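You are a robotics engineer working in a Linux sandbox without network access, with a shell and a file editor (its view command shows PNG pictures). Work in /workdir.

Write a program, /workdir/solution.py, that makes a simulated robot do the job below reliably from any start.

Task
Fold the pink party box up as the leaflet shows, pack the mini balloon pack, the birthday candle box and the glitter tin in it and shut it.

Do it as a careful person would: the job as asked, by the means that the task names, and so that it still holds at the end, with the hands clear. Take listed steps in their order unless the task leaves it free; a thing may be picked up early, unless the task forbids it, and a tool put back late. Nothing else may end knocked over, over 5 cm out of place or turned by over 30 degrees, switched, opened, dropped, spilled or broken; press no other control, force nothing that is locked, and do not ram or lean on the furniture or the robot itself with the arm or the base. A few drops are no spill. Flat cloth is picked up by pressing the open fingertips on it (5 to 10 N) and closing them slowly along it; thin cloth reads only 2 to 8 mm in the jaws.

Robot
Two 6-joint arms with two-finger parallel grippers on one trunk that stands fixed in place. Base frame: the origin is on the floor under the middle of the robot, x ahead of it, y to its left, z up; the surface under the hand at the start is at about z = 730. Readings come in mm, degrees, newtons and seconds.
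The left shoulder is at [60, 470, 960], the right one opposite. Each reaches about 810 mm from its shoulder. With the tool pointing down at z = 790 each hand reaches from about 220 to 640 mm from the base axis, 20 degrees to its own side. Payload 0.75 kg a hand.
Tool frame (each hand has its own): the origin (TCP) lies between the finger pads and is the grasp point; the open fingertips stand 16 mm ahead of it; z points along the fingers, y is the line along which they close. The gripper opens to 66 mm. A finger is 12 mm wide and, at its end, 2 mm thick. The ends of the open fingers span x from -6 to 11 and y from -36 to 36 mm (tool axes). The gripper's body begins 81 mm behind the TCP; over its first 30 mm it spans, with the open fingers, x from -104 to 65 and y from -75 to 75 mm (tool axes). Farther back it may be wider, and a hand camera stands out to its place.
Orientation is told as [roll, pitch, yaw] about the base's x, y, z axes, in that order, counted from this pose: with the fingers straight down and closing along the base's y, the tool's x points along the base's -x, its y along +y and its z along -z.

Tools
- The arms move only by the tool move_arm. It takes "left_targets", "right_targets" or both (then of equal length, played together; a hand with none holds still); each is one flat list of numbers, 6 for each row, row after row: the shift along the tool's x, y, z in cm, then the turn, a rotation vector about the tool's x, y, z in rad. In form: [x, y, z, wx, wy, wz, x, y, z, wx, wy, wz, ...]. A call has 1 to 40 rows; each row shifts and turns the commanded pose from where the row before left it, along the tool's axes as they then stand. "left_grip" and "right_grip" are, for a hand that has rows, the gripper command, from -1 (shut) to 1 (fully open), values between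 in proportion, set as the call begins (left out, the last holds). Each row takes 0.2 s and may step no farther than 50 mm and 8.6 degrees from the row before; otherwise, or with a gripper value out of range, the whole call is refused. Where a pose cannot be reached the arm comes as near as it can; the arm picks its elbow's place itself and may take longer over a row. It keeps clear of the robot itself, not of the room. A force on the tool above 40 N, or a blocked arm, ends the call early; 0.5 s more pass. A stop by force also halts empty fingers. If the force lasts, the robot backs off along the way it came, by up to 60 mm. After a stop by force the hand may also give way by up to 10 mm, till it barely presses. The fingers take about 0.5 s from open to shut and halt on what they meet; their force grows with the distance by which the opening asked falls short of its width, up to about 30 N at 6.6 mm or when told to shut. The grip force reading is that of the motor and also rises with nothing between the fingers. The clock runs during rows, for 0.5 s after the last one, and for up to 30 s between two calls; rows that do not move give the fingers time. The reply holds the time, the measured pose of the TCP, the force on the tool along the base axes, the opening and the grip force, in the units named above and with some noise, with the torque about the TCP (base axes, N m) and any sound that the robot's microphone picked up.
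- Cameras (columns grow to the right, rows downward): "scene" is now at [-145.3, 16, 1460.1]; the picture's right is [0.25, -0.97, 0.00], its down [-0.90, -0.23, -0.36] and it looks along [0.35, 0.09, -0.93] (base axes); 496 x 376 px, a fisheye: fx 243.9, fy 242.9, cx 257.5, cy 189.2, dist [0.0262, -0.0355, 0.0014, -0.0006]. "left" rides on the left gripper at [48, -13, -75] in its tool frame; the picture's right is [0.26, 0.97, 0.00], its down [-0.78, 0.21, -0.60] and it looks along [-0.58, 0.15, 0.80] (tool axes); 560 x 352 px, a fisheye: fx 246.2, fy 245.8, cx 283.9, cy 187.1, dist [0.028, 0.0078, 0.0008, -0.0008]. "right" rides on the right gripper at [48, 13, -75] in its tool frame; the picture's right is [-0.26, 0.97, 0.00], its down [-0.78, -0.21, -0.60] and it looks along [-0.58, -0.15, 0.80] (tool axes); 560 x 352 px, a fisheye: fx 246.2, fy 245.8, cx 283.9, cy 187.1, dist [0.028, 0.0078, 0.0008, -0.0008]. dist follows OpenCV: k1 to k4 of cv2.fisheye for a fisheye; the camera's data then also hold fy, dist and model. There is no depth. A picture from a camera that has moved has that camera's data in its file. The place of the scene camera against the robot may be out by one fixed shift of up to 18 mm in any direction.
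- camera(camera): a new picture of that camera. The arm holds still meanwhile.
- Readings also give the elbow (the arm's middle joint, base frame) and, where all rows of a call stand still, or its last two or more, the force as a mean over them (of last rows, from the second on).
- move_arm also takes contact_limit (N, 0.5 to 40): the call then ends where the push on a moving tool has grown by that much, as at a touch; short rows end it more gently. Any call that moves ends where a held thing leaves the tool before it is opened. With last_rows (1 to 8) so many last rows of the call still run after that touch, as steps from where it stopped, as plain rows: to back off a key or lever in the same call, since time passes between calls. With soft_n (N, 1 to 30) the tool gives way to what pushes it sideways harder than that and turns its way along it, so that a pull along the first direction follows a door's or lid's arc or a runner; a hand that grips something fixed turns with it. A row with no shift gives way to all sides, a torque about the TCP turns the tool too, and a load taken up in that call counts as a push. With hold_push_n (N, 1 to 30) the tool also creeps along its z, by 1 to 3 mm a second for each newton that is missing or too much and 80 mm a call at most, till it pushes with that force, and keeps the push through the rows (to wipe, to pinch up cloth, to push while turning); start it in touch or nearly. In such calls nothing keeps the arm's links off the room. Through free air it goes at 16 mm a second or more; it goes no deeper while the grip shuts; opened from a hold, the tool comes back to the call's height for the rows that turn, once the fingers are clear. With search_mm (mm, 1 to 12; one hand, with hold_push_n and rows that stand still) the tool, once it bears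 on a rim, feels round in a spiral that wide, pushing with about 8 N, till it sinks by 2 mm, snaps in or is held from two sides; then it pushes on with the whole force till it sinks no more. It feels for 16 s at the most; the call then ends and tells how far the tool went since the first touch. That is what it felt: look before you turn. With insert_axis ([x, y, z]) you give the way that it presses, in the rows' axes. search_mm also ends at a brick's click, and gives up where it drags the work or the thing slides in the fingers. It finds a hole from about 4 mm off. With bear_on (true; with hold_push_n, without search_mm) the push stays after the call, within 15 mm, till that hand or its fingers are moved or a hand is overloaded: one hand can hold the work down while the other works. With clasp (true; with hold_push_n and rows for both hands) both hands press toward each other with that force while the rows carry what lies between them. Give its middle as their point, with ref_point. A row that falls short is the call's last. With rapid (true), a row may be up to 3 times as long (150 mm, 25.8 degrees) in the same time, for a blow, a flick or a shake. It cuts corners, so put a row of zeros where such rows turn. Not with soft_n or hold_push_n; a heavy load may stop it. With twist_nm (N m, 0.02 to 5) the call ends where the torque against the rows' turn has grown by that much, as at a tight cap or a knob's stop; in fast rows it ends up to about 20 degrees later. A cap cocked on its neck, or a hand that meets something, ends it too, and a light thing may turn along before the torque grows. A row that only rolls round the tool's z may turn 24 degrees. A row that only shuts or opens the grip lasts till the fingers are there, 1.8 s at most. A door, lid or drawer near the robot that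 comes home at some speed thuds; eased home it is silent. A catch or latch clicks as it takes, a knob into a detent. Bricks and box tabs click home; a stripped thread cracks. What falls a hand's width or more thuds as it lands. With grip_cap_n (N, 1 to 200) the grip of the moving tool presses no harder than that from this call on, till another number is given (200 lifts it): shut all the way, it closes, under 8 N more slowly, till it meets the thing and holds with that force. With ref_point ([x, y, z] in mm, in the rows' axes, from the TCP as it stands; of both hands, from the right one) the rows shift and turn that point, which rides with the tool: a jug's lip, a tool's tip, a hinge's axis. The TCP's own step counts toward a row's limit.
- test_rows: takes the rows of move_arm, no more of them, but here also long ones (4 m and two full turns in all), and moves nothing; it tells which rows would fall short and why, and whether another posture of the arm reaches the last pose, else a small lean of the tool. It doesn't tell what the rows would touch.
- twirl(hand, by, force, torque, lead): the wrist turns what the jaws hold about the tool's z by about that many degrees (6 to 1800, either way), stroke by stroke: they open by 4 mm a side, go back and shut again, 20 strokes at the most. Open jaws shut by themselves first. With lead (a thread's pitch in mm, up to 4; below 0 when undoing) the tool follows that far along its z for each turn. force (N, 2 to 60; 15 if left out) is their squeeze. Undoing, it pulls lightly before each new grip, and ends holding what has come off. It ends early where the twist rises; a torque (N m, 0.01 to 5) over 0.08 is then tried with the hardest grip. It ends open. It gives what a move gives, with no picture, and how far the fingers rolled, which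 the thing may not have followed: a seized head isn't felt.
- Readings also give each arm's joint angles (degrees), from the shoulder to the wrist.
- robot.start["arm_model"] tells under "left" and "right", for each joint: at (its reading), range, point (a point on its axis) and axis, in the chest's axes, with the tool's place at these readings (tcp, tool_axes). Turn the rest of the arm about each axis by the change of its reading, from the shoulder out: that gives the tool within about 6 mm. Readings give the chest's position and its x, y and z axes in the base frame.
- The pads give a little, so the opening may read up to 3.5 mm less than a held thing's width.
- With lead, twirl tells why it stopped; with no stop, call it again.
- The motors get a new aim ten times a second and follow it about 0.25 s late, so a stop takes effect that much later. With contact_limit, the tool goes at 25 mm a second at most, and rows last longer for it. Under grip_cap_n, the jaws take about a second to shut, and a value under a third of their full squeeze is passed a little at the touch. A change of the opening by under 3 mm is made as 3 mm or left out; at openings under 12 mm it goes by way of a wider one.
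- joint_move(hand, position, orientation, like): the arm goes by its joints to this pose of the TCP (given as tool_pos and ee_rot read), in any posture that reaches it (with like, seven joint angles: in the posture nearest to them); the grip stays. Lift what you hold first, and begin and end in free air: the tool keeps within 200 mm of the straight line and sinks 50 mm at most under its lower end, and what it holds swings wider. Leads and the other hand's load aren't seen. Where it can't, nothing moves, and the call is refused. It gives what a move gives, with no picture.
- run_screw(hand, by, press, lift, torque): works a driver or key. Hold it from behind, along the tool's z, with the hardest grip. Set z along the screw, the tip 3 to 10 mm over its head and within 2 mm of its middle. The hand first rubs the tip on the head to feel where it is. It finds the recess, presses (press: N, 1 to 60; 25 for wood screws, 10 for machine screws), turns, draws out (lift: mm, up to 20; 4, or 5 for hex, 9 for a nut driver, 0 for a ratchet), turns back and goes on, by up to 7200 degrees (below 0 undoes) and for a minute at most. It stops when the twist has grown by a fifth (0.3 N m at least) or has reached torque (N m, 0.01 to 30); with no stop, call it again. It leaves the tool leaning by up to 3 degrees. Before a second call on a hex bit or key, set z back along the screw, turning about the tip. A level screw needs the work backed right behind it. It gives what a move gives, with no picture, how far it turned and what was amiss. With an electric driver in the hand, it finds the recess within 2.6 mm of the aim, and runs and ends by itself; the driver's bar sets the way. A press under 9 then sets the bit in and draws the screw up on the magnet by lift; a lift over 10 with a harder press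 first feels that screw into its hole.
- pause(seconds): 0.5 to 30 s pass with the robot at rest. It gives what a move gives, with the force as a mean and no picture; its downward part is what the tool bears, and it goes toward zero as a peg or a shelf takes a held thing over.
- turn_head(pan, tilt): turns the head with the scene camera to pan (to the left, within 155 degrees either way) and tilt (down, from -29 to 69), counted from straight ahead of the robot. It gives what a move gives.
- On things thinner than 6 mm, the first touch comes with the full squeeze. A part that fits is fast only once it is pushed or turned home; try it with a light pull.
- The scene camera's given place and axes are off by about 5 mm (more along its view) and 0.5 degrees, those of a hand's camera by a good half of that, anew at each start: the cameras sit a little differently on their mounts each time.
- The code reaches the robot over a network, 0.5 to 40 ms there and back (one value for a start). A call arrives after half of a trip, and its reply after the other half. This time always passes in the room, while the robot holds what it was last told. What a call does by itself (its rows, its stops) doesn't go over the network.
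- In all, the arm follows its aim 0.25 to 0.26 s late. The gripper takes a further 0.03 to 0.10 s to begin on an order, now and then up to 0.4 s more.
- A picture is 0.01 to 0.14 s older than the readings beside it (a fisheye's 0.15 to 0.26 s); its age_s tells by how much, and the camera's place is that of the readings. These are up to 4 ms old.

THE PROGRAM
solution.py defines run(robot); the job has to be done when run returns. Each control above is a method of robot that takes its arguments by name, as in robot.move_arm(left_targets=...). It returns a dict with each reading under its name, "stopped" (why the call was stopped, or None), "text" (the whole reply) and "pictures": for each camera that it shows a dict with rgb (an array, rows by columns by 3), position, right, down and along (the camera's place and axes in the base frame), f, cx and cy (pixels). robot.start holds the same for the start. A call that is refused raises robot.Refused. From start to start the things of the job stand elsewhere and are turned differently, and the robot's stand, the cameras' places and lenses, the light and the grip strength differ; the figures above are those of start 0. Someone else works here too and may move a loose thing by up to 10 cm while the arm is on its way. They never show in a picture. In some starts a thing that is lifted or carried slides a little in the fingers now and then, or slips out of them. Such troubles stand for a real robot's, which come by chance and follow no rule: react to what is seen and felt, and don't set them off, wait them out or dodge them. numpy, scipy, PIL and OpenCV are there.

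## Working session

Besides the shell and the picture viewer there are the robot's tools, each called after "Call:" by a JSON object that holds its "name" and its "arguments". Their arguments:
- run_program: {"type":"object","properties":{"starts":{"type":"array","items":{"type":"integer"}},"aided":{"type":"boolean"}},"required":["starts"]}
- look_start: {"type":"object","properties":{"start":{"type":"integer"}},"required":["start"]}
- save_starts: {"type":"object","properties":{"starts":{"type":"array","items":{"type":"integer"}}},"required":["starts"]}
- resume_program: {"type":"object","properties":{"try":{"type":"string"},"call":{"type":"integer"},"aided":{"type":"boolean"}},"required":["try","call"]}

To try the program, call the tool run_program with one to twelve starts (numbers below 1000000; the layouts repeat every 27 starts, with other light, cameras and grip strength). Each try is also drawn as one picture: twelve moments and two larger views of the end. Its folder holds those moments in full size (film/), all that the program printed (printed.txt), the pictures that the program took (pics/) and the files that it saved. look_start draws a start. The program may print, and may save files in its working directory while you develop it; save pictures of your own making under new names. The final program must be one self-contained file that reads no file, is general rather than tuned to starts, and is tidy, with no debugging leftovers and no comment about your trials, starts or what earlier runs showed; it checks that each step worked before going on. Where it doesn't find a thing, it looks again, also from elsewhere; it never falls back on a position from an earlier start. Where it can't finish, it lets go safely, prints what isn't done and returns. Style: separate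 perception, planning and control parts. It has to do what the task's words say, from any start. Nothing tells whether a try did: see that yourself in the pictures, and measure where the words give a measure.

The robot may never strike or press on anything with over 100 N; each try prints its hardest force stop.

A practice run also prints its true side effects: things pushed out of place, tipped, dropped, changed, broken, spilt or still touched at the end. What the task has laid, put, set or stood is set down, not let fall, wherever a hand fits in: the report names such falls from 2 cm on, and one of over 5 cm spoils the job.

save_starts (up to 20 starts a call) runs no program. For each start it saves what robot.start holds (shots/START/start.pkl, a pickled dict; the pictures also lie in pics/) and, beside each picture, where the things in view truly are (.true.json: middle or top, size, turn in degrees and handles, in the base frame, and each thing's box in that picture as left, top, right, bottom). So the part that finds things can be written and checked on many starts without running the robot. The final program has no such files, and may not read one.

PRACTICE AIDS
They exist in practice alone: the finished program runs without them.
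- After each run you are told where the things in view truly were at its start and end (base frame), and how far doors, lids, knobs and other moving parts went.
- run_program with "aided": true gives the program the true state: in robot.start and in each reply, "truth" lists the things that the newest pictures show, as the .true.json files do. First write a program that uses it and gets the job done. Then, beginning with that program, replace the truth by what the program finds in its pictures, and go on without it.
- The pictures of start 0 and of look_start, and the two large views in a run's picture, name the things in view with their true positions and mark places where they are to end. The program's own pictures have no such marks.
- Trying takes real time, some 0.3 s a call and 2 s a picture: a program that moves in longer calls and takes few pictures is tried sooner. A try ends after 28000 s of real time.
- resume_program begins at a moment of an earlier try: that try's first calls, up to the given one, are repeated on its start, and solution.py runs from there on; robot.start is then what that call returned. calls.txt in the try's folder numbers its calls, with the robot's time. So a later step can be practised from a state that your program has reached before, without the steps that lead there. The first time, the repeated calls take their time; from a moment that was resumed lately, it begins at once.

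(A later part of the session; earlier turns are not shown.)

```bash
cd /workdir && cat src/geom.py src/kinematics.py src/box.py src/room.py
```

```text
import numpy as np
import cv2
from scipy.ndimage import map_coordinates
from scipy.optimize import least_squares
from scipy.spatial import cKDTree
from scipy.spatial.transform import Rotation

# ---------------------------------------------------------------------------
# Geometry. Lengths are in mm, angles in degrees, poses are 4 x 4 matrices.
# ---------------------------------------------------------------------------

X, Y, Z = np.eye(3)
FINGERS_DOWN = np.diag([-1.0, 1.0, -1.0])


class Trouble(Exception):
    """A step did not work out."""


def unit(v):
    v = np.asarray(v, float)
    return v / (np.linalg.norm(v, axis=-1, keepdims=True) + 1e-12)


def turn(axis, angle):
    x, y, z = unit(axis)
    k = np.array([[0, -z, y], [z, 0, -x], [-y, x, 0]])
    a = np.radians(angle)
    return np.eye(3) + np.sin(a) * k + (1 - np.cos(a)) * k @ k


def from_rotvec(v):
    return turn(v, np.linalg.norm(v))


def to_rotvec(r):
    return np.degrees(cv2.Rodrigues(np.ascontiguousarray(r))[0].ravel())


def pose(position=(0, 0, 0), rotation=None):
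    t = np.eye(4)
    t[:3, 3] = position
    if rotation is not None:
        t[:3, :3] = rotation
    return t


def inverse(t):
    return pose(-t[:3, :3].T @ t[:3, 3], t[:3, :3].T)


def apply(t, points):
    return np.asarray(points, float) @ t[:3, :3].T + t[:3, 3]


def hinge(point, axis, angle):
    r = turn(axis, angle)
    return pose(np.asarray(point, float) - r @ point, r)


def raised(hand, height):
    return pose(height * Z) @ hand


def backed(hand, distance):
    return hand @ pose(-distance * Z)


def blend(a, b, f):
    r = a[:3, :3] @ from_rotvec(f * to_rotvec(a[:3, :3].T @ b[:3, :3]))
    return pose(a[:3, 3] + f * (b[:3, 3] - a[:3, 3]), r)


def gap_between(a, b):
    """Distance and angle between two poses."""
    return (np.linalg.norm(a[:3, 3] - b[:3, 3]),
            np.linalg.norm(to_rotvec(a[:3, :3].T @ b[:3, :3])))


def from_rpy(rpy):
    return Rotation.from_euler("xyz", rpy, degrees=True).as_matrix() @ FINGERS_DOWN


def to_rpy(r):
    return Rotation.from_matrix(r @ FINGERS_DOWN).as_euler("xyz", degrees=True)


def heading(t):
    return np.degrees(np.arctan2(t[1, 0], t[0, 0]))


def wrap(angle, period=360.0):
    return (angle + period / 2) % period - period / 2
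from geom import *

# ---------------------------------------------------------------------------
# Arm model
# ---------------------------------------------------------------------------

JOINTS = [0, 1, 3, 4, 5, 6]
LINK_MASS = (0.8, 0.32, 0.41, 0.12, 0.75)


class Chain:
    """The joints of one arm as the motors know them."""

    def __init__(self, start, side):
        model = start["arm_model"][side]
        chest = np.array(start["chest position"], float) * Z
        self.home = np.array(model["at"], float)[JOINTS]
        self.limits = np.array(model["range"], float)[JOINTS]
        self.points = np.array(model["point"], float)[JOINTS] + chest
        self.axes = unit(np.array(model["axis"], float)[JOINTS])
        axes = Rotation.from_matrix(np.array(model["tool_axes"]).T).as_matrix()
        self.tool = pose(np.array(model["tcp"]) + chest, axes)
        self.cross = np.array([np.cross(np.eye(3), a) for a in self.axes])
        self.cross2 = self.cross @ self.cross

    def links(self, q):
        """Tool pose, joint points and joint axes."""
        a = np.radians(q - self.home)[:, None, None]
        turns = np.eye(3) + np.sin(a) * self.cross + (1 - np.cos(a)) * self.cross2
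        r, t = np.eye(3), np.zeros(3)
        points, axes = np.empty((6, 3)), np.empty((6, 3))
        for i in range(6):
            points[i], axes[i] = r @ self.points[i] + t, r @ self.axes[i]
            r = r @ turns[i]
            t = points[i] - r @ self.points[i]
        return pose(t, r) @ self.tool, points, axes

    def forward(self, q):
        return self.links(q)[0]

    def solve(self, target, q):
        """Joint angles near q for a tool pose, or None."""
        q = np.array(q, float)
        for _ in range(30):
            tool, points, axes = self.links(q)
            shift = target[:3, 3] - tool[:3, 3]
            spin = to_rotvec(target[:3, :3] @ tool[:3, :3].T)
            if np.abs(shift).max() < 0.01 and np.abs(spin).max() < 0.005:
                return q
            jacobian = np.vstack([np.radians(np.cross(axes, tool[:3, 3] - points).T), axes.T])
            step = np.linalg.solve(jacobian.T @ jacobian + 1e-6 * np.eye(6), jacobian.T @ np.r_[shift, spin])
            q += step * min(1.0, 25.0 / np.abs(step).max())
        return None

    def posture(self, target):
        """Joint angles for a tool pose with the elbow up and the wrist bent forward, or None."""
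        wrist = apply(target, apply(inverse(self.tool), self.points[4])) - self.points[1]
        swing = np.degrees(np.arctan2(wrist[1], wrist[0])) * self.axes[0, 2]
        home = self.points[4] - self.points[1]
        q = self.home.copy()
        q[0] += swing - np.degrees(np.arctan2(home[1], home[0])) * self.axes[0, 2]
        q[1:5] = 30, 90, 0, 60
        q[5] += wrap(to_rotvec(self.forward(q)[:3, :3].T @ target[:3, :3])[2])
        q = self.solve(target, q)
        if q is None:
            return None
        if wrap(q[4]) < 0:
            q[3:] = q[3] + 180, -q[4], q[5] + 180
        return wrap(q)

    def within(self, q, margin=2.0):
        return bool((q > self.limits[:, 0] + margin).all() and (q < self.limits[:, 1] - margin).all())

    def load(self, q, force=(0, 0, 0), point=(0, 0, 0)):
        """Torque about each joint (N m) of the arm's weight and of a force on a point of the tool."""
        tool, p, axes = self.links(q)
        centres = [(p[1] + p[2]) / 2, (p[2] + p[3]) / 2, (p[3] + p[4]) / 2,
                   p[4] + 45 * tool[:3, 2], apply(tool, [-10, 0, -100])]
        torque = (np.cross(apply(tool, point) - p, force) * axes).sum(1)
        for link, (mass, centre) in enumerate(zip(LINK_MASS, centres), 1):
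            lever = centre - p[:link + 1]
            torque[:link + 1] += 9.81 * mass * (lever[:, 0] * axes[:link + 1, 1] - lever[:, 1] * axes[:link + 1, 0])
        return torque / 1000
from geom import *

# ---------------------------------------------------------------------------
# The box. Its frame lies on the table under the middle of the floor, with x
# towards the lid. Outlines and creases are those of the flat blank.
# ---------------------------------------------------------------------------

TABLE = 730.0
CARD = 3.0
LEFT, RIGHT = 1, -1
SIDE_NAME = {LEFT: "left", RIGHT: "right"}


class Panel:
    """A piece of card. `crease` is a point of its crease, `out` points from there across the panel."""

    def __init__(self, parent, crease, out, outline):
        self.parent = parent
        self.crease = np.array([*crease, CARD / 2])
        self.out = np.array([*out, 0.0])
        self.axis = np.cross(self.out, Z)
        self.outline = np.array(outline, float)
        self.length = ((self.outline - self.crease[:2]) @ self.out[:2]).max()
        low, high = self.outline.min(0), self.outline.max(0)
        xs, ys = (np.linspace(a, b, int((b - a) / 6) + 2) for a, b in zip(low, high))
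        grid = np.array([(x, y, CARD / 2) for x in xs for y in ys])
        self.grid = grid[self.covers(grid, -1.5)]

    def covers(self, points, margin=0.0):
        """Which points of the flat blank's plane lie on this panel."""
        contour = self.outline.astype(np.float32)
        return np.array([cv2.pointPolygonTest(contour, (float(x), float(y)), True) > margin for x, y in points[:, :2]])


def both_halves(half):
    return half + [(x, -y) for x, y in reversed(half) if y]


def cut_panels():
    panels = {
        "floor": Panel(None, (0, 0), (1, 0), both_halves([(-51.5, 83.3), (51.5, 83.3)])),
        "front wall": Panel("floor", (-51.5, 0), (-1, 0), both_halves(
            [(-98, 0), (-101, 7), (-107.3, 10), (-107.3, 80), (-51.5, 80)])),
        "back wall": Panel("floor", (51.5, 0), (1, 0), both_halves([(51.5, 80), (106.4, 80)])),
        "lid": Panel("back wall", (106.4, 0), (1, 0), both_halves([(106.4, 72), (206.2, 72)])),
        "tuck flap": Panel("lid", (206.2, 0), (1, 0), both_halves(
            [(206.2, 67.7), (235, 67.7), (243, 66), (249.4, 61.8), (253.7, 55.3), (255.2, 47.7)])),
    }
    ear = [(54.5, 80), (54.5, 127.7), (89.5, 127.7), (104.5, 100), (104.5, 80)]
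    for m, side in SIDE_NAME.items():
        for name, parent, y, outline in (
                ("front ear", "front wall", 80, [(-x, y) for x, y in ear]),
                ("back ear", "back wall", 80, ear),
                ("outer wall", "floor", 83.3, [(-53, 83.3), (-53, 138.3), (53, 138.3), (53, 83.3)]),
                ("wall top", side + " outer wall", 138.3, [(-49.3, 138.3), (-49.3, 145), (49.3, 145), (49.3, 138.3)]),
                ("inner wall", side + " wall top", 145, [(-49.3, 145), (-46.3, 197), (46.3, 197), (49.3, 145)]),
                ("lid wing", "lid", 72, [(109, 72), (122.7, 98.5), (135, 108.2), (152, 118.3), (184, 118.3), (199, 72)])):
            panels[f"{side} {name}"] = Panel(parent, (0, m * y), (0, m), [(x, m * y) for x, y in outline])
        panels[side + " wall top"].length += panels[side + " inner wall"].length
    return panels


PANELS = cut_panels()


class Box:
    """Where the box stands and how far each crease is folded."""

    def __init__(self, x, y, yaw, angles=None, tilt=np.eye(4)):
        self.place = np.array([x, y, yaw], float)
        self.tilt = tilt
        self.angles = {name: 0.0 for name in PANELS if name != "floor"}
        self.angles.update(angles or {})

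    @property
    def frame(self):
        return pose([*self.place[:2], TABLE], turn(Z, self.place[2])) @ self.tilt

    def folded(self, changes):
        return Box(*self.place, {**self.angles, **changes}, self.tilt)

    def frames(self):
        """For each panel, the pose that takes points of the flat blank to the room."""
        frames = {"floor": self.frame}
        for name, angle in self.angles.items():
            panel = PANELS[name]
            frames[name] = frames[panel.parent] @ hinge(panel.crease, panel.axis, angle)
        return frames


# The goods in the order of packing: length, width and height.
GOODS = {"balloon pack": (72.0, 56.0, 16.0), "candle box": (68.0, 40.0, 16.0), "glitter tin": (44.0, 44.0, 17.0)}
from kinematics import *
from box import *

# ---------------------------------------------------------------------------
# Planning: room for the arms
# ---------------------------------------------------------------------------


def lofted(sections, spacing):
    """Points on the skin of a body given by its cross sections (z, x from, x to, y from, y to)."""
    points = []
    for a, b in zip(sections, sections[1:]):
        for z, x0, x1, y0, y1 in np.linspace(a, b, int(abs(a[0] - b[0]) / spacing) + 2):
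            xs, ys = (np.linspace(lo, hi, int((hi - lo) / spacing) + 2) for lo, hi in ((x0, x1), (y0, y1)))
            points += [(x, y, z) for x in xs for y in ys if x in (x0, x1) or y in (y0, y1)]
    return np.array(points)


FINGER = lofted([(0, -3.5, 6, 0, 2), (-20, -11, 11, 1.7, 10), (-60, -26, 22, 5, 24), (-88, -31, 25, 6, 28)], 10)
PALM = np.vstack([lofted(part, 14) for part in (
    [(-88, -24, 15, -76, 76), (-116, -24, 15, -76, 76)],
    [(-95, 15, 63, -25, 25), (-118, 15, 63, -25, 25)],
    [(-110, -40, 25, -20, 20), (-160, -40, 25, -25, 25), (-245, -32, 32, -32, 32)],
    [(-113, -105, -75, -24, 24), (-145, -120, -40, -24, 24), (-163, -100, -40, -24, 24)])])


def hand_points(gap):
    finger = FINGER + [0, gap / 2, 0]
    return np.vstack([finger, finger * [1, -1, 1], PALM])


def arm_points(arm, q, gap):
    """Points on the hand and the forearm."""
    joints = arm.chain.links(q)[1]
    forearm = np.linspace(joints[4], joints[2], 12)[:, None] + 32 * np.vstack([np.eye(3), -np.eye(3)])
    return np.vstack([apply(arm.hand_at(q), hand_points(gap)), forearm.reshape(-1, 3)])


def box_points(box):
    return np.vstack([apply(frame, PANELS[name].grid) for name, frame in box.frames().items()])


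def room_left(points):
    """How far points stay from the table, the robot's own platform, the leaflet, the goods and the shelf."""
    x, y, h = points[:, 0], points[:, 1], points[:, 2] - TABLE

    def outside(*distances):
        return np.linalg.norm(np.maximum(distances, 0), axis=0).min()
    return min(h.min(), outside(x - 177, h - 107), outside(490 + 0.3 * h - x, 350 - y, h - 230),
               outside(y - 8, h - 26), outside(560 - x, y + 330))


def free_way(arm, other, box, end, gap, margin=22.0):
    """Joint positions to pass on the way to `end`: the first of some ways that keeps clear, or else the clearest."""
    things = cKDTree(box_points(box))
    neighbour = cKDTree(arm_points(other, other.aim, other.gap))

    def clearance(q):
        points = arm_points(arm, q, gap)
        return min(things.query(points, distance_upper_bound=60)[0].min(), room_left(points),
                   neighbour.query(points, distance_upper_bound=80)[0].min() - 15)

    def above(q, height, back):
        return arm.joints_for(raised(backed(arm.hand_at(q), back), height), q)

    wanted = min(margin, clearance(arm.aim) - 2, clearance(end) - 2)
    ways = [[end]]
    for height, back in ((60, 0), (0, 60), (60, 60), (130, 0), (130, 60), (200, 0)):
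        first, last = above(arm.aim, height, back), above(end, height, back)
        ways += [[first, end], [last, end], [first, last, end]]
    best = -np.inf, [end]
    for way in ways:
        if any(q is None for q in way):
            continue
        least = np.inf
        for a, b in zip([arm.aim] + way, way):
            for q in np.linspace(a, b, int(np.abs(b - a).max() / 4) + 3)[1:]:
                least = min(least, clearance(q))
                if least < best[0]:
                    break
        if least >= wanted:
            return way
        if least > best[0]:
            best = least, way
    return best[1]
```

```bash
cd /workdir && cat src/control.py
```

```text
from room import *

# ---------------------------------------------------------------------------
# Control. A hand's pose is that of the point between the ends of its fingers.
# ---------------------------------------------------------------------------

TIP = pose([2.5, 0, 16])
OPENING = 66.0
SAG = np.array([0.15, 0.152, 0.135, 0.85, 0.85, 0.85])
DEAD_BAND = np.array([0.27, 0.0, 0.48, 0.18, 0.16, 0.38])
DEAD_BAND_BY_LOAD = np.array([0.0, 0.093, 0.0, 0.0, 0.0, 0.0])
PUSH_GAIN = 1.3
ROW_TIME = 0.2
ROW_LIMIT = (48.0, 8.4)
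JOINT_STEP = 10.0


def camera_mount(side):
    m = 1 if side == "left" else -1
    axes = np.array([[0.2560 * m, 0.9667, 0], [-0.7757, 0.2054 * m, -0.5968], [-0.5769, 0.1528 * m, 0.8024]])
    return pose([48, -13 * m, -75], Rotation.from_matrix(axes.T).as_matrix())


class Arm:
    """One arm: its calibration, its state and the rows that drive it."""

    def __init__(self, start, side):
        self.side = side
        self.chain = Chain(start, side)
        self.mount = camera_mount(side)
        self.errors = np.zeros(15)
        self.joints = self.chain.home.copy()
        self.read(start)
        self.resync()

    def hand_at(self, q, errors=None):
        """True hand pose for joint readings. Errors: joint zeros, shoulder shift, camera shift and turn."""
        e = self.errors if errors is None else errors
        return pose(e[6:9]) @ self.chain.forward(q + e[:6]) @ TIP

    def camera_at(self, q, errors=None):
        e = self.errors if errors is None else errors
        mount = pose(e[9:12], from_rotvec(e[12:15])) @ pose(rotation=self.mount[:3, :3])
        return self.hand_at(q, e) @ inverse(TIP) @ pose(self.mount[:3, 3]) @ mount

    def joints_for(self, hand, seed=None):
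        """Joint readings for a hand pose, next to the seed if one is given; None if out of reach."""
        tool = pose(-self.errors[6:9]) @ hand @ inverse(TIP)
        q = self.chain.posture(tool) if seed is None else self.chain.solve(tool, seed + self.errors[:6])
        if q is None or not self.chain.within(q - self.errors[:6]):
            return None
        return q - self.errors[:6]

    @property
    def hand(self):
        return self.hand_at(self.joints)

    @property
    def goal(self):
        return self.hand_at(self.aim)

    def read(self, reply):
        s = self.side
        self.reading = pose(reply[s + "_tool_pos"], from_rpy(reply[s + "_ee_rot"]))
        rough = np.array(reply[s + "_joint angles"], float)[JOINTS]
        fine = self.chain.solve(self.reading, rough)
        self.joints = rough if fine is None or np.abs(fine - rough).max() > 1 else fine
        self.gap = reply[s + "_finger_gap"]
        self.force = np.array(reply.get(s + "_mean force", reply[s + "_contact_force"]), float)

    def resync(self):
        """The robot has set its command so that the arm stays; how exactly is not known."""
        self.command = self.chain.forward(self.joints - SAG * self.chain.load(self.joints))
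        self.command_known = False
        self.aim = self.joints.copy()
        self.lead = np.zeros(6)
        self.trim = np.zeros(6)
        self.push, self.push_point = np.zeros(3), np.zeros(3)

    def command_for(self, q):
        """The commanded pose that takes the joints on to q, given their sag and their friction."""
        self.lead = np.clip(self.lead + (q - self.aim) / 0.15, -1, 1)
        self.aim = q
        weight, load = self.chain.load(q), self.chain.load(q, -PUSH_GAIN * self.push, apply(TIP, self.push_point))
        if self.push[2] < -4:
            self.lead[1] = np.sign(weight - load)[1]
        band = DEAD_BAND + DEAD_BAND_BY_LOAD * np.abs(weight)
        return self.chain.forward(q + self.trim - SAG * load + band * self.lead)

    def row_to(self, command):
        step = inverse(self.command) @ command
        self.command = command
        return [*(step[:3, 3] / 10), *np.radians(to_rotvec(step[:3, :3]))]


class Body:
    """Both arms, moved by hand poses in the base frame."""

    def __init__(self, robot):
        self.robot = robot
        self.left, self.right = Arm(robot.start, "left"), Arm(robot.start, "right")
        self.heard = ""
        self.box = None

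    def take(self, reply):
        self.left.read(reply)
        self.right.read(reply)
        self.heard += reply.get("text", "")
        return reply

    def wake(self, arm):
        """Makes the commanded pose known; the hand has to be in free air."""
        q = arm.joints
        command = arm.chain.forward(q - SAG * arm.chain.load(q))
        self.take(self.robot.joint_move(hand=arm.side, position=command[:3, 3].tolist(),
                                        orientation=to_rpy(command[:3, :3]).tolist()))
        arm.resync()
        arm.command, arm.command_known, arm.aim = command, True, q

    def other(self, arm):
        return self.right if arm is self.left else self.left

    def play(self, arm, path, gap=None, still=0, partner=None, **options):
        """Runs through joint positions while the other hand goes to `partner`. Returns why it stopped early, or None."""
        paths = {arm: list(path)}
        if partner is not None:
            other = self.other(arm)
            paths[other] = [other.joints_for(blend(other.goal, partner, (i + 1) / len(path)), other.aim)
                            for i in range(len(path))]
        rows = {mover: [] for mover in paths}
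        for i in range(len(path) + still):
            ends = {mover: (mover.command, mover.command_for(qs[min(i, len(qs) - 1)])) for mover, qs in paths.items()}
            parts = 1 + int(max((np.array(gap_between(*pair)) / ROW_LIMIT).max() for pair in ends.values()))
            for mover, pair in ends.items():
                rows[mover] += [mover.row_to(blend(*pair, (part + 1) / parts)) for part in range(parts)]
        if gap is not None:
            options[arm.side + "_grip"] = float(np.clip(2 * gap / OPENING - 1, -1, 1))
        for first in range(0, len(rows[arm]), 40):
            for mover in rows:
                options[mover.side + "_targets"] = np.ravel(rows[mover][first:first + 40]).tolist()
            reply = self.take(self.robot.move_arm(**options))
            if reply["stopped"] or "out of reach" in reply["text"]:
                for mover in rows:
                    mover.resync()
                return reply["stopped"] or "out of reach"
        return None

    @staticmethod
    def line(arm, *poses, speed=110, spin=30):
        """Joint positions along straight lines through the poses."""
        path, here = [arm.aim], arm.goal
        for target in poses:
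            distance, angle = gap_between(here, target)
            rows = max(1, int(np.ceil(max(distance / speed, angle / spin) / ROW_TIME)))
            while True:
                part = [path[-1]]
                for row in range(1, rows + 1):
                    part.append(arm.joints_for(blend(here, target, row / rows), part[-1]))
                    if part[-1] is None:
                        raise Trouble(f"the {arm.side} arm does not reach {np.round(target[:3, 3])}")
                if np.abs(np.diff(part, axis=0)).max() < JOINT_STEP or rows > 60:
                    break
                rows += 1 + rows // 2
            path += part[1:]
            here = target
        return path[1:]

    def move(self, arm, poses, speed=110, spin=30, **options):
        return self.play(arm, self.line(arm, *poses, speed=speed, spin=spin), **options)

    def swing(self, arm, target, gap=None, **options):
        """To a pose by the joints, round what stands in the way."""
        if not arm.command_known:
            self.wake(arm)
        end = arm.joints_for(target)
        if end is None:
            raise Trouble(f"the {arm.side} arm does not reach {np.round(target[:3, 3])}")
        path = [arm.aim]
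        for stop in free_way(arm, self.other(arm), self.box, end, max(arm.gap, gap or 0)):
            probe = [arm.chain.forward(q) for q in np.linspace(path[-1], stop, 11)]
            distance, angle = 10 * np.max([gap_between(a, b) for a, b in zip(probe, probe[1:])], axis=0)
            rows = int(np.ceil(max(distance / 35, angle / 6.8, np.abs(stop - path[-1]).max() / 8, 1)))
            path += list(np.linspace(path[-1], stop, rows + 1)[1:])
        arm.trim[:] = 0
        return self.play(arm, path[1:], gap=gap, **options)

    def grip(self, arm, gap, still=2, **options):
        return self.play(arm, [arm.aim], gap=gap, still=still, **options)

    def glide(self, arm, target, away=9 * Z, **options):
        """Comes to a pose exactly: no joint turns back on the last stretch, and the error on the way is taken up."""
        end = arm.joints_for(target, arm.aim)
        near = None if end is None else arm.joints_for(pose(away) @ target, end)
        if near is None:
            raise Trouble(f"the {arm.side} arm does not reach {np.round(target[:3, 3])}")
        step = np.where(near < end, -1, 1) * np.maximum(np.abs(near - end), 0.4)
        stopped = self.play(arm, self.line(arm, arm.hand_at(end + 2.5 * step)) + [end + 1.7 * step, end + step], **options)
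        if stopped:
            return stopped
        arm.trim += np.clip(arm.aim - arm.joints, -1, 1)
        return self.play(arm, [end + step / 2, end], **options)

    def press(self, arm, contact, force, point=(0, 0, 0)):
        """Comes down on a surface and bears on it. Returns how much higher the surface was than thought."""
        self.glide(arm, contact)
        arm.push, arm.push_point = -force * Z, np.array(point, float)
        self.play(arm, [arm.aim])
        height = (apply(arm.hand, point) - apply(contact, point))[2]
        if abs(height) > 0.7:
            self.move(arm, [raised(contact, height)])
        return height

    def let_up(self, arm, poses, **options):
        """Stops pushing and moves on."""
        arm.push = np.zeros(3)
        return self.move(arm, poses, **options)
```

```bash
cd /workdir && cat src/plan.py
```

```text
from room import *

# ---------------------------------------------------------------------------
# Planning: hand poses for the moves that fold the box
# ---------------------------------------------------------------------------


def hand_pose(point, pointing, camera):
    """The fingers point along `pointing`; the small camera is on the side of `camera`."""
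    z = unit(pointing)
    y = unit(np.cross(z, camera))
    return pose(point, np.column_stack([np.cross(y, z), y, z]))


def slant(side, outward, ahead=0.0):
    """Downward; the wrist stands out to one side of the box and towards its lid by these angles."""
    return -unit([np.tan(np.radians(ahead)), side * np.tan(np.radians(outward)), 1])


def pitched(x, angle, height=0.0):
    """The blank raised, with its lid end turned up about the line across it at x."""
    return pose(height * Z) @ hinge([x, 0, 0], Y, -angle)


def lever_stance(box, name, along, camera):
    """One fingertip inside a flap's crease, the other beyond its edge: the hand's pose, the first one's inset, the span."""
    panel = PANELS[name]
    angle = np.radians(box.angles[name])
    reach, height = panel.length * np.cos(angle), panel.length * np.sin(angle)
    inset = max(min(9, 0.55 * (65.3 - reach)), min(16, 60 - reach))
    pivot = panel.crease - panel.out * inset + panel.axis * along + CARD / 2 * Z
    hand = box.frame @ pose(pivot, turn(panel.axis, -2.65)) @ hand_pose(panel.out * 65.3 / 2, -Z, camera)
    return hand, inset, inset + reach - 0.09 * height


def wall_grip(box, angle):
    """The front wall pinched from its edge, as it stands at that angle."""
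    return box.folded({"front wall": angle}).frames()["front wall"] @ hand_pose([-72.5, 30, CARD / 2], X, Y)


def flap_grip(box, side, y):
    """A flat side flap pinched from its end, with the fingertips that far from the box's middle."""
    return box.frame @ hand_pose([-5, side * y, CARD / 2], -side * Y, -X)


def back_grip(box):
    """The back wall pinched from its left upper corner."""
    return box.frames()["back wall"] @ hand_pose([96.5, 71, CARD / 2], turn(Z, -41) @ -Y, X)


def hold_down(box, side):
    """Both fingertips on a flat outer wall."""
    return box.frame @ hand_pose([0, side * 118, CARD + 1], slant(side, 22), side * Y)


# The hand's slant (outward, ahead) and its turn about itself at the start, the middle and the end of an ear's way.
EAR_STANCE = {
    (LEFT, "back"): ((39, 41, 41), (5, -13, -20), (113, 158, 142)),
    (LEFT, "front"): ((32, 26, 26), (1, 2, 4), (82, 56, 50)),
    (RIGHT, "back"): ((29, 31, 30), (-1, -15, -20), (104, 133, 135)),
    (RIGHT, "front"): ((17, 18, 32), (-7, -9, 8), (76, 38, 26)),
}
EAR_GAP = {"back": 36.0, "front": 26.0}


def ear_push(box, side, end, angle, away=0.0):
    """The ear stands between the fingers, and the outer one's tip pushes it near its lower edge."""
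    name, sign = f"{SIDE_NAME[side]} {end} ear", 1 if end == "back" else -1
    outward, ahead, spin = (np.interp(angle, [0, 72, 144], knots) for knots in EAR_STANCE[side, end])
    wall = np.interp(angle, [0, 100], [box.angles[end + " wall"], 90])
    axes, ear = box.frame[:3, :3], box.folded({name: angle, end + " wall": wall}).frames()[name]
    reach = np.interp(angle, [0, 80, 144], [37, 31, 38])
    tip = hand_pose(apply(ear, [sign * 65.5, side * (80 + reach), 0]),
                    axes @ slant(side, outward, ahead), axes @ turn(Z, side * spin) @ X)
    finger = np.array([1, sign * side, 1])
    depth = apply(inverse(ear) @ tip, FINGER[FINGER[:, 2] == 0] * finger)[:, 2].max()
    return pose(-(depth + away) * ear[:3, 2]) @ tip @ pose([0, -finger[1] * EAR_GAP[end] / 2, 0])


def side_wall(box, side, outer, top, inner):
    """The inner wall's frame with the three creases of that side at these angles."""
    name = SIDE_NAME[side]
    angles = {name + " outer wall": outer, name + " wall top": top, name + " inner wall": inner}
    return box.folded(angles).frames()[name + " inner wall"]


def side_grip(box, side, outer, top):
    """The inner wall pinched from its edge."""
    return side_wall(box, side, outer, top, 0) @ hand_pose([-14, side * 177, CARD / 2], -side * Y, X)


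def roll_push(box, side, angles, reach, gap, lean=0.0, away=0.0):
    """Open jaws; the finger that is nearer to the box bears with its tip on the inner wall, that far from its crease."""
    hand = hand_pose((0, 0, 0), box.frame[:3, :3] @ slant(side, lean), box.frame[:3, 0])
    across = hand[:3, 1] * np.sign(hand[:3, 1] @ box.frame[:3, 1] * side)
    tip = apply(side_wall(box, side, *angles), [-14, side * (145 + reach), -1 - away])
    return pose(tip + across * gap / 2) @ hand


def wall_squeeze(box, side, height, gap, lean):
    """The jaws astride a side wall, the outer fingertip against it at that height."""
    hand = hand_pose((0, 0, 0), box.frame[:3, :3] @ slant(side, lean), box.frame[:3, 0])
    across = hand[:3, 1] * np.sign(hand[:3, 1] @ box.frame[:3, 1] * side)
    return pose(apply(box.frame, [-14, side * 84.8, height]) - across * gap / 2) @ hand


def ridge_hold(box, side, lean=18):
    """Both fingertips on top of a finished side wall."""
    return box.frame @ hand_pose([-10, side * 80, 60], slant(side, lean), side * Y)


def ear_draw(box, side, front, back):
    """The fingers lie across the top edges of both ears, with the walls at these angles: the hand's pose and gap."""
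    name = SIDE_NAME[side]
    frames = box.folded({"front wall": front, "back wall": back}).frames()
    a, b = (apply(frames[f"{name} {end} ear"], [sign * 95.5, side * 116.6, CARD / 2])
            for end, sign in (("front", -1), ("back", 1)))
    hand = hand_pose((a + b) / 2, box.frame[:3, :3] @ slant(side, 48), side * box.frame[:3, 1])
    return hand @ pose([-8, 0, 9]), np.linalg.norm(a - b) - 8


def wall_pinch(box, side):
    """A finished side wall between the jaws."""
    return box.frame @ hand_pose([-24, side * 80, 30], -Z, X)


def goods_grip(frame, pitch):
    """A thing taken by its long sides. Its frame lies under its middle, with x along its length."""
    return frame @ hand_pose([-1, 0, 5.5], slant(LEFT, 0, -pitch), X)


def lid_flap(name, side):
    """For a flap of the lid: the way along its crease to the end where the hand is, and a point on that crease."""
    if name == "tuck flap":
        return side * Y, PANELS[name].crease + side * 48 * Y
    return X, PANELS[name].crease + 174 * X


def corner_grip(box, name, side, angle, slope=30, camera=1):
    """A flap of the lid pinched from its corner."""
    along, point = lid_flap(name, side)
    out, a = PANELS[name].out, np.radians(slope)
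    grip = hand_pose(point + 28 * out, -along * np.cos(a) - out * np.sin(a), camera * out)
    return box.folded({name: angle}).frames()[name] @ grip


def crimp_grip(box, name, side, angle, gap, slope=62, camera=1):
    """The jaws astride a crease of the lid: one finger behind the lid, the other with its tip on the flap."""
    along, point = lid_flap(name, side)
    out, a, frames = PANELS[name].out, np.radians(slope), box.folded({name: angle}).frames()
    tip = apply(inverse(frames["lid"]) @ frames[name], point - 20 * along + 34 * out - 3.5 * Z)
    return frames["lid"] @ hand_pose(tip - gap / 2 * Z, -along * np.cos(a) - out * np.sin(a), -camera * along)


def lid_span(box, lid, tuck):
    """Where one fingertip bears on the lid and the other on the tuck flap."""
    frames = box.folded({"lid": lid, "tuck flap": tuck}).frames()
    return apply(frames["lid"], [168, 0, -0.5]), apply(frames["tuck flap"], [230, 0, -0.5])


def lid_push(box, lid, tuck, gap):
    """The back finger on the lid; with the jaws closed far enough, the front one holds the tuck flap at that angle."""
    back, front = lid_span(box, lid, tuck)
    level = unit(lid_span(box, np.clip(lid, 18, 68), tuck)[0] - lid_span(box, np.clip(lid, 18, 68), tuck)[1])
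    left = box.frame[:3, 1]
    return hand_pose(back - level * gap / 2, turn(level, -22) @ np.cross(left, level), -left)
```

```bash
cd /workdir && cat src/steps.py
```

```text
from control import *
from plan import *

# ---------------------------------------------------------------------------
# The job, step by step
# ---------------------------------------------------------------------------

WORKPLACE = np.array([350.0, 158.0, 0.0])
PACKING_PLACE = np.array([335.0, 106.0, 43.0])
CLOSING_PLACE = np.array([315.0, 105.0, 0.0])
SETTING_TIME = 8.0


class Job(Body):

    def note(self, label, arm, *names):
        pass

    def wait(self, seconds):
        self.take(self.robot.pause(seconds=seconds))

    def arm_at(self, side):
        return self.left if side == LEFT else self.right

    def let_go(self, arm, gap=44, distance=70):
        here = arm.goal
        self.let_up(arm, [here, here, backed(here, distance)], gap=gap, grip_cap_n=200)

    def park(self, arm):
        where = [330, 330, 1010] if arm is self.left else [330, -150, 1000]
        self.swing(arm, hand_pose(where, -Z, -X))

    def lever(self, name, along, camera, top):
        """Raises a flap: the jaws squeeze between its edge and the card inside its crease, and the hand rolls."""
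        arm, panel, axes = self.left, PANELS[name], self.box.frame[:3, :3]
        start = np.radians(self.box.angles[name])
        stance, inset, span = lever_stance(self.box, name, along, camera)
        inner = -np.sign(stance[:3, 1] @ axes @ panel.out)
        self.swing(arm, raised(stance, 45 + panel.length * np.sin(start)), gap=OPENING, grip_cap_n=200)
        self.press(arm, stance, 20)
        arm.aim, arm.trim[:], arm.push_point = arm.joints.copy(), 0, np.array([1.2, inner * 32, 0])
        self.move(arm, [pose(axes @ panel.out * ((65.3 - span) / 2 + 1)) @ arm.goal], gap=0, grip_cap_n=13, still=6)
        hand, tip = arm.hand, np.array([1.2, inner * arm.gap / 2, 0])
        arm.aim, arm.trim[:], arm.push_point = arm.joints.copy(), 0, tip

        def at(roll):
            shift = inner * inset * (np.cos(start) - np.cos(start + np.radians(1.1 * roll))) / 2
            return hinge(apply(hand, tip), axes @ panel.axis, roll) @ hand @ pose([0, shift, 0])
        if start < 0.15:
            self.move(arm, [at(1.1)], still=1)
        self.move(arm, [at(r) for r in np.linspace(0, top, 11)[1:]], spin=40, still=2 if start < 0.15 else 18, grip_cap_n=10)
        self.move(arm, [at(top - r) for r in (6, 12, 18)], spin=40)
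        self.let_up(arm, [raised(arm.goal, h) for h in (6, 14, 60)], gap=OPENING, grip_cap_n=200)
        self.look({name: 0.6 * (np.degrees(start) + 1.1 * top) - 8})
        self.note("lever", arm, name, "left inner wall")

    def raise_front_wall(self):
        """Pinches the wall and folds it far over, so that it springs back to about upright. Keeps hold of it."""
        arm = self.left
        grip = wall_grip(self.box, 85)
        overhang = max(0, PANELS["front wall"].length * np.cos(np.radians(self.box.angles["front wall"])) - 24)
        open_grip = pose(-overhang * self.box.frame[:3, 0]) @ grip
        self.swing(arm, raised(open_grip, 70), gap=OPENING)
        self.move(arm, [raised(open_grip, -1), raised(grip, -1)])
        self.move(arm, [grip], gap=0, grip_cap_n=200, still=3)
        self.move(arm, [wall_grip(self.box, a) for a in np.linspace(85, 141, 8)[1:]], spin=25)
        self.wait(SETTING_TIME)
        self.move(arm, [wall_grip(self.box, a) for a in np.linspace(141, 85, 8)[1:]], spin=25)
        self.box = self.box.folded({"front wall": 82})
        self.note("front", arm, "front wall")

    def hand_over(self):
        """The left hand lifts the front of the blank and the right one takes it by its right flap."""
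        left, right, start, angles = self.left, self.right, self.box.place, self.box.angles

        def lifted(f):
            place = start + (np.array([340, 150, 0]) - start) * np.clip(1.4 * f - 0.4, 0, 1)
            return Box(*place, angles, pitched(255, -30 * min(1, 1.5 * f)))
        self.move(left, [wall_grip(lifted(f), 85) for f in np.linspace(0, 1, 9)[1:]], speed=70, spin=20)
        self.box = lifted(1)
        grip = flap_grip(self.box, RIGHT, 132)
        self.swing(right, backed(grip, 110), gap=56)
        self.move(right, [grip])
        self.grip(right, 0, still=3)
        self.note("flap", right, "right outer wall")
        self.let_go(left, 40, 110)

    def hold_out(self, box):
        """The right hand carries the blank to that pose; it rolls a little, since the blank droops."""
        hold = flap_grip(box, RIGHT, 132)
        self.move(self.right, [hinge(hold[:3, 3], box.frame[:3, 0], 4.5) @ hold], spin=25)
        self.box = box

    def crease_flap(self, side):
        """Bends a side flap up at the first crease of the wall's top, which then gives way before the second."""
        arm, name, box = self.arm_at(side), SIDE_NAME[side], self.box
        grip = flap_grip(box, side, 141)
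        self.move(arm, [grip])
        self.grip(arm, 0, still=3)
        self.note("grip", arm)
        bent = [hinge(apply(grip, 3 * Z), side * box.frame[:3, 0], a) @ grip for a in np.linspace(0, 104, 12)]
        self.move(arm, bent[1:], spin=35, speed=150)
        self.move(arm, bent[-2:4:-1], spin=35)
        self.let_go(arm, 40)
        self.box = box.folded({name + " wall top": 46})
        self.note("crease", arm, name + " wall top", name + " inner wall", name + " outer wall")

    def crease_left_flap(self):
        self.hold_out(Box(350, 25, 0, self.box.angles, pitched(-5, 5, 165)))
        self.swing(self.left, backed(flap_grip(self.box, LEFT, 141), 90), gap=60)
        self.crease_flap(LEFT)

    def take_back_wall(self):
        """The right hand holds the blank out and the left one takes it by its back wall."""
        left = self.left
        box = Box(330, 60, 22, self.box.angles, pitched(-5, 22, 190))
        grip = back_grip(box)
        self.swing(left, raised(backed(grip, 130), 30), gap=56)
        self.hold_out(box)
        self.move(left, [backed(grip, 90), grip])
        self.grip(left, 0, still=3)
        self.note("back", left, "back wall")

    def crease_right_flap(self):
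        self.grip(self.right, 20)
        self.crease_flap(RIGHT)
        self.park(self.right)

    def raise_back_wall(self):
        """Sets the blank down by its back wall and folds that far over."""
        arm, landing, folding = self.left, np.array([335.0, 170, 18]), np.array([362.0, 205, 6])

        def at(angle, place, height=1.0):
            return raised(back_grip(Box(*place, {"back wall": angle})), height)
        self.move(arm, [at(36, landing - [18, 0, 0], 62)], speed=90)
        self.move(arm, [at(38, landing - [5, 0, 0], 30), at(44, landing, 3)], speed=50)
        self.move(arm, [at(a, landing + (folding - landing) * min(1, (a - 44) / 60))
                        for a in np.linspace(44, 138, 16)[1:]], spin=25)
        self.wait(SETTING_TIME)
        self.move(arm, [at(a, folding) for a in np.linspace(138, 86, 8)[1:]], spin=25)
        self.move(arm, [at(84, WORKPLACE)], speed=70)
        self.let_go(arm, 40)
        self.box = Box(*WORKPLACE, self.box.angles)
        self.look({"back wall": 78})
        self.note("back", arm, "back wall", "front wall")

    def hold(self, side):
        """That side's hand holds the blank down on the table."""
        arm, stance = self.arm_at(side), hold_down(self.box, side)
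        self.swing(arm, backed(stance, 90), gap=60)
        height = self.press(arm, stance, 20)
        self.note("hold %.1f" % height, arm)

    def fold_ear(self, side, end):
        arm, name = self.arm_at(side), f"{SIDE_NAME[side]} {end} ear"
        start = ear_push(self.box, side, end, 0, away=EAR_GAP[end] / 2 - 3)
        self.swing(arm, pose(side * 42 * self.box.frame[:3, 1] + 26 * Z) @ start, gap=EAR_GAP[end])
        self.move(arm, [start])
        self.move(arm, [ear_push(self.box, side, end, a) for a in np.linspace(0, 143, 16)[1:]], speed=60)
        self.wait(SETTING_TIME)
        path = [ear_push(self.box, side, end, a, away=1) for a in np.linspace(143, 72, 6)[1:]]
        self.move(arm, path + [raised(path[-1], 60)], speed=80)
        self.look({name: 84})
        self.note("off", arm, name, end + " wall")

    def release(self, arm):
        self.let_up(arm, [backed(arm.hand, 12), backed(arm.hand, 90)])

    def tow(self, arm, place):
        """Slides the box by the wall that the hand holds."""
        moved = Box(*place, self.box.angles)
        self.move(arm, [moved.frame @ inverse(self.box.frame) @ arm.goal], speed=70)
        self.box = moved

    def raise_side(self, side, slide=0.0):
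        """Takes the side flap by its inner wall and draws the outer wall up, while the other hand slides the box."""
        arm, name, box = self.arm_at(side), SIDE_NAME[side], self.box
        names = name + " outer wall", name + " wall top", name + " inner wall"
        first, last = ((0, 68), (82, 28)) if side == LEFT else ((0, 60), (76, 20))
        grip = side_grip(box, side, *first)
        edge = apply(box.frames()[names[2]], [-14, side * 197, CARD / 2])
        start = pose(edge - apply(grip, -20 * Z)) @ grip
        self.swing(arm, backed(start, 60), gap=40)
        self.move(arm, [start, grip], speed=70)
        self.grip(arm, 0, still=3)
        self.note("grip", arm, *names)
        shift = slide * box.frame[:3, 1]
        way = [pose(t * shift) @ side_grip(box, side, *(np.array(first) + t * np.subtract(last, first)))
               for t in np.linspace(0, 1, 10)[1:]]
        self.move(arm, way, speed=60, partner=pose(shift) @ self.other(arm).goal if slide else None)
        box = self.box = Box(*(box.place + shift), box.angles)
        self.note("up", arm, *names)
        self.wait(SETTING_TIME / 2)
        self.move(arm, [side_grip(box, side, 62, 32), side_grip(box, side, 48, 36)], speed=60)
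        self.let_go(arm, 30, 45)
        self.look({names[0]: 44, names[1]: 38})
        self.note("off", arm, *names)

    def hold_ridge(self, side, lean=18):
        arm, stance = self.arm_at(side), ridge_hold(self.box, side, lean)
        self.swing(arm, backed(stance, 50), gap=50)
        height = self.press(arm, stance, 16)
        self.note("ridge %.1f" % height, arm, SIDE_NAME[side] + " wall top", "front wall", "back wall")

    def draw_ears(self, side):
        """Two fingers bear on the ears' top edges and draw them together, which holds both long walls upright."""
        arm, name = self.arm_at(side), SIDE_NAME[side]
        walls = np.array([self.box.angles["front wall"], self.box.angles["back wall"]])
        stance, gap = ear_draw(self.box, side, *walls)
        self.swing(arm, raised(backed(stance, 50), 30), gap=gap)
        self.move(arm, [raised(stance, 14)])
        self.press(arm, stance, 6)
        for part in (0.33, 0.67, 1):
            stance, gap = ear_draw(self.box, side, *(walls + part * (96 - walls)))
            arm.push = -(6 + 6 * part) * Z
            self.move(arm, [stance])
            self.grip(arm, gap, still=1)
        self.look({"front wall": 90, "back wall": 90})
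        self.note("draw", arm, "front wall", "back wall", name + " front ear", name + " back ear")

    def roll_side(self, side):
        """Pushes the flap over the ears, then squeezes it till its tab locks. Keeps hold of the wall."""
        arm, name, box = self.arm_at(side), SIDE_NAME[side], self.box
        names = name + " outer wall", name + " wall top", name + " inner wall"
        rest = [box.angles[n] for n in names]
        start = roll_push(box, side, rest, 42, 58, away=20)
        self.move(arm, [raised(start, 40), start], gap=58)
        states = np.vstack([np.linspace(rest, (87, 55, 0), 5)[1:], np.linspace((87, 55, 0), (89, 94, 20), 6)[1:]])
        self.move(arm, [roll_push(box, side, angles, 42, 58) for angles in states], speed=60)
        self.note("sweep", arm, *names, "back wall", "front wall")
        for fold in (128, 141, 152):
            gap = 10 + 44 * np.sin(np.radians(fold))
            self.move(arm, [roll_push(box, side, (90, 96, fold - 96), 44, gap, -4)], gap=gap)
        self.move(arm, [wall_squeeze(box, side, 18, 26, -5)], gap=0, still=3, grip_cap_n=20)
        self.note("jam", arm, *names)
        self.move(arm, [wall_squeeze(box, side, 18, gap, lean) for gap, lean in ((21, 2), (14, 8))], spin=12, still=2)
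        self.note("roll", arm, *names)
        self.lock_tab(side)
        self.note("lock", arm, *names)
        self.box = box.folded(dict(zip(names, (90, 81, 99))))

    def lock_tab(self, side):
        """Rolling the shut jaws inward draws the inner wall down along the outer one, till the tab clicks."""
        arm, box = self.arm_at(side), self.box
        self.heard = ""
        for height in (18, 14, 10):
            self.move(arm, [wall_squeeze(box, side, height, 9.5, -9)], spin=12, still=1, grip_cap_n=20)
            if "click" in self.heard:
                break
            self.move(arm, [wall_squeeze(box, side, height - 7, 9.5, -6)], speed=10, still=1, grip_cap_n=12)
            if "click" in self.heard:
                break
            self.move(arm, [wall_squeeze(box, side, height - 4, 9.5, 5)], spin=15, grip_cap_n=5)
        else:
            raise Trouble(f"the {SIDE_NAME[side]} tab does not lock")
        self.move(arm, [wall_squeeze(box, side, arm.hand[2, 3] - TABLE, 9.5, 0)], spin=15, grip_cap_n=200)

    def shift_box(self, place):
        """The left hand takes the box by its left wall and slides it. Keeps hold of it."""
        arm, grip = self.left, wall_pinch(self.box, LEFT)
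        self.swing(arm, raised(grip, 50), gap=36)
        self.move(arm, [grip])
        self.grip(arm, 0, still=3)
        self.note("pinch", arm)
        self.tow(arm, place)

    def plan_grasp(self, name, frame, spot):
        """The hand's poses for taking a thing and for setting it down, with the arm as little stretched as may be."""
        arm, choices = self.right, []
        for pitch in (18, 22, 26, 30, 34):
            place = goods_grip(spot, pitch)
            for spin in np.arange(0, 360, 20) if name == "glitter tin" else (0, 180, -8, 8, 172, 188):
                pick = goods_grip(frame @ pose(rotation=turn(Z, spin)), pitch)
                q, end = arm.joints_for(pick), arm.joints_for(place)
                if q is None or end is None or arm.joints_for(raised(pick, 80), q) is None:
                    continue
                crooked = 0 if name == "glitter tin" else abs(wrap(spin, 180))
                tight = max(0, 10 - room_left(apply(pick, PALM)))
                cost = pitch + crooked + 3 * tight + 2 * max(0, 42 - q[2]) + abs(q[5] - end[5]) / 60
                choices.append((cost, pick, place))
        if not choices:
            raise Trouble(f"the {name} is out of reach")
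        return min(choices, key=lambda choice: choice[0])[1:]

    def pack(self, name, level):
        arm, width = self.right, GOODS[name][1]
        pick, place = self.plan_grasp(name, self.find(name), self.box.frame @ pose([5, 0, level]))
        self.swing(arm, raised(pick, 55), gap=min(OPENING, width + 22))
        self.glide(arm, raised(pick, 20))
        self.move(arm, [pick], speed=40)
        self.grip(arm, 0, still=5, grip_cap_n=14)
        self.note("pick", arm)
        self.move(arm, [raised(pick, 80)])
        self.swing(arm, raised(place, 90 - level))
        self.glide(arm, raised(place, 60 - level))
        self.move(arm, [raised(place, 0.5)], speed=50)
        self.note("place", arm)
        self.grip(arm, width + 9, still=2, grip_cap_n=200)
        self.move(arm, [raised(place, 85 - level)])

    def bend_flap(self, name, side, top, slope):
        """Pinches a flap of the lid by its corner and turns it about its crease."""
        arm, box = self.arm_at(side), self.box
        grip = corner_grip(box, name, side, 0, slope)
        self.swing(arm, backed(grip, 55), gap=30)
        self.move(arm, [grip], speed=70)
        self.grip(arm, 0, still=3, grip_cap_n=200)
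        self.note("grip", arm, name)
        self.move(arm, [corner_grip(box, name, side, a, slope) for a in np.linspace(0, top, 9)[1:]], spin=30, still=5)
        self.note("bent", arm, name, "lid")
        rest = 0.59 * top - 8
        self.move(arm, [corner_grip(box, name, side, a, slope) for a in np.linspace(top, rest, 5)[1:]], spin=40)
        self.let_go(arm, 20, 45)
        self.look({name: rest})
        self.note("off", arm, name, "lid")

    def crimp_flap(self, name, side, top, slope):
        """Folds a bent flap nearly flat on the lid, so that it springs back to a little over square."""
        arm, box = self.arm_at(side), self.box
        start = box.angles[name] - 8
        self.swing(arm, backed(crimp_grip(box, name, side, start, 38, slope), 40), gap=38)
        self.move(arm, [crimp_grip(box, name, side, a, 38, slope) for a in np.linspace(start, 128, 8)], speed=50)
        self.note("push", arm, name, "lid")
        for angle in (145, top):
            gap = 1.5 + 34 * np.sin(np.radians(angle))
            self.move(arm, [crimp_grip(box, name, side, angle, gap, slope)], gap=gap, still=2, grip_cap_n=15)
        self.wait(SETTING_TIME)
        self.note("crimp", arm, name, "lid")
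        self.move(arm, [crimp_grip(box, name, side, 135, 40, slope)], gap=40, grip_cap_n=200)
        path = [crimp_grip(box, name, side, a, 40, slope) for a in (115, 95)]
        self.move(arm, path + [backed(path[-1], 50)])
        self.look({name: 0.63 * (top - 7.6)})
        self.note("off", arm, name, "lid")

    def shut_lid(self):
        """One finger pushes the lid down while the other holds the tuck flap in, till that is behind the front wall."""
        arm, box = self.left, self.box
        names = "lid", "tuck flap"

        def span(lid, tuck):
            return np.linalg.norm(np.subtract(*lid_span(box, lid, tuck)))
        start = box.angles["lid"] - 14
        self.swing(arm, raised(lid_push(box, start - 8, 118, OPENING), 70), gap=OPENING)
        self.move(arm, [lid_push(box, a, 118, OPENING) for a in np.linspace(start, 42, 5)], speed=60)
        self.note("push", arm, *names)
        for lid, gap in ((45, 55), (48, 45), (51, span(51, 118))):
            self.move(arm, [lid_push(box, lid, 118, gap)], gap=gap)
        self.note("tuck", arm, *names)
        self.move(arm, [lid_push(box, a, 118, span(a, 118)) for a in (57, 63, 70)], speed=30)
        self.note("in", arm, *names)
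        self.move(arm, [lid_push(box, 73, 118, 48)], gap=48)
        self.move(arm, [lid_push(box, 76, 118, OPENING)], gap=OPENING)
        self.note("open", arm, *names)
        self.move(arm, [lid_push(box, a, 118, OPENING) for a in (83, 90)], speed=30)
        self.note("down", arm, *names)
        arm.push = -8 * Z
        self.grip(arm, OPENING)
        self.note("press", arm, *names)
        self.wait(SETTING_TIME)
        self.let_up(arm, [raised(arm.goal, 15), raised(arm.goal, 80)], speed=40)
        self.note("off", arm, *names)
```

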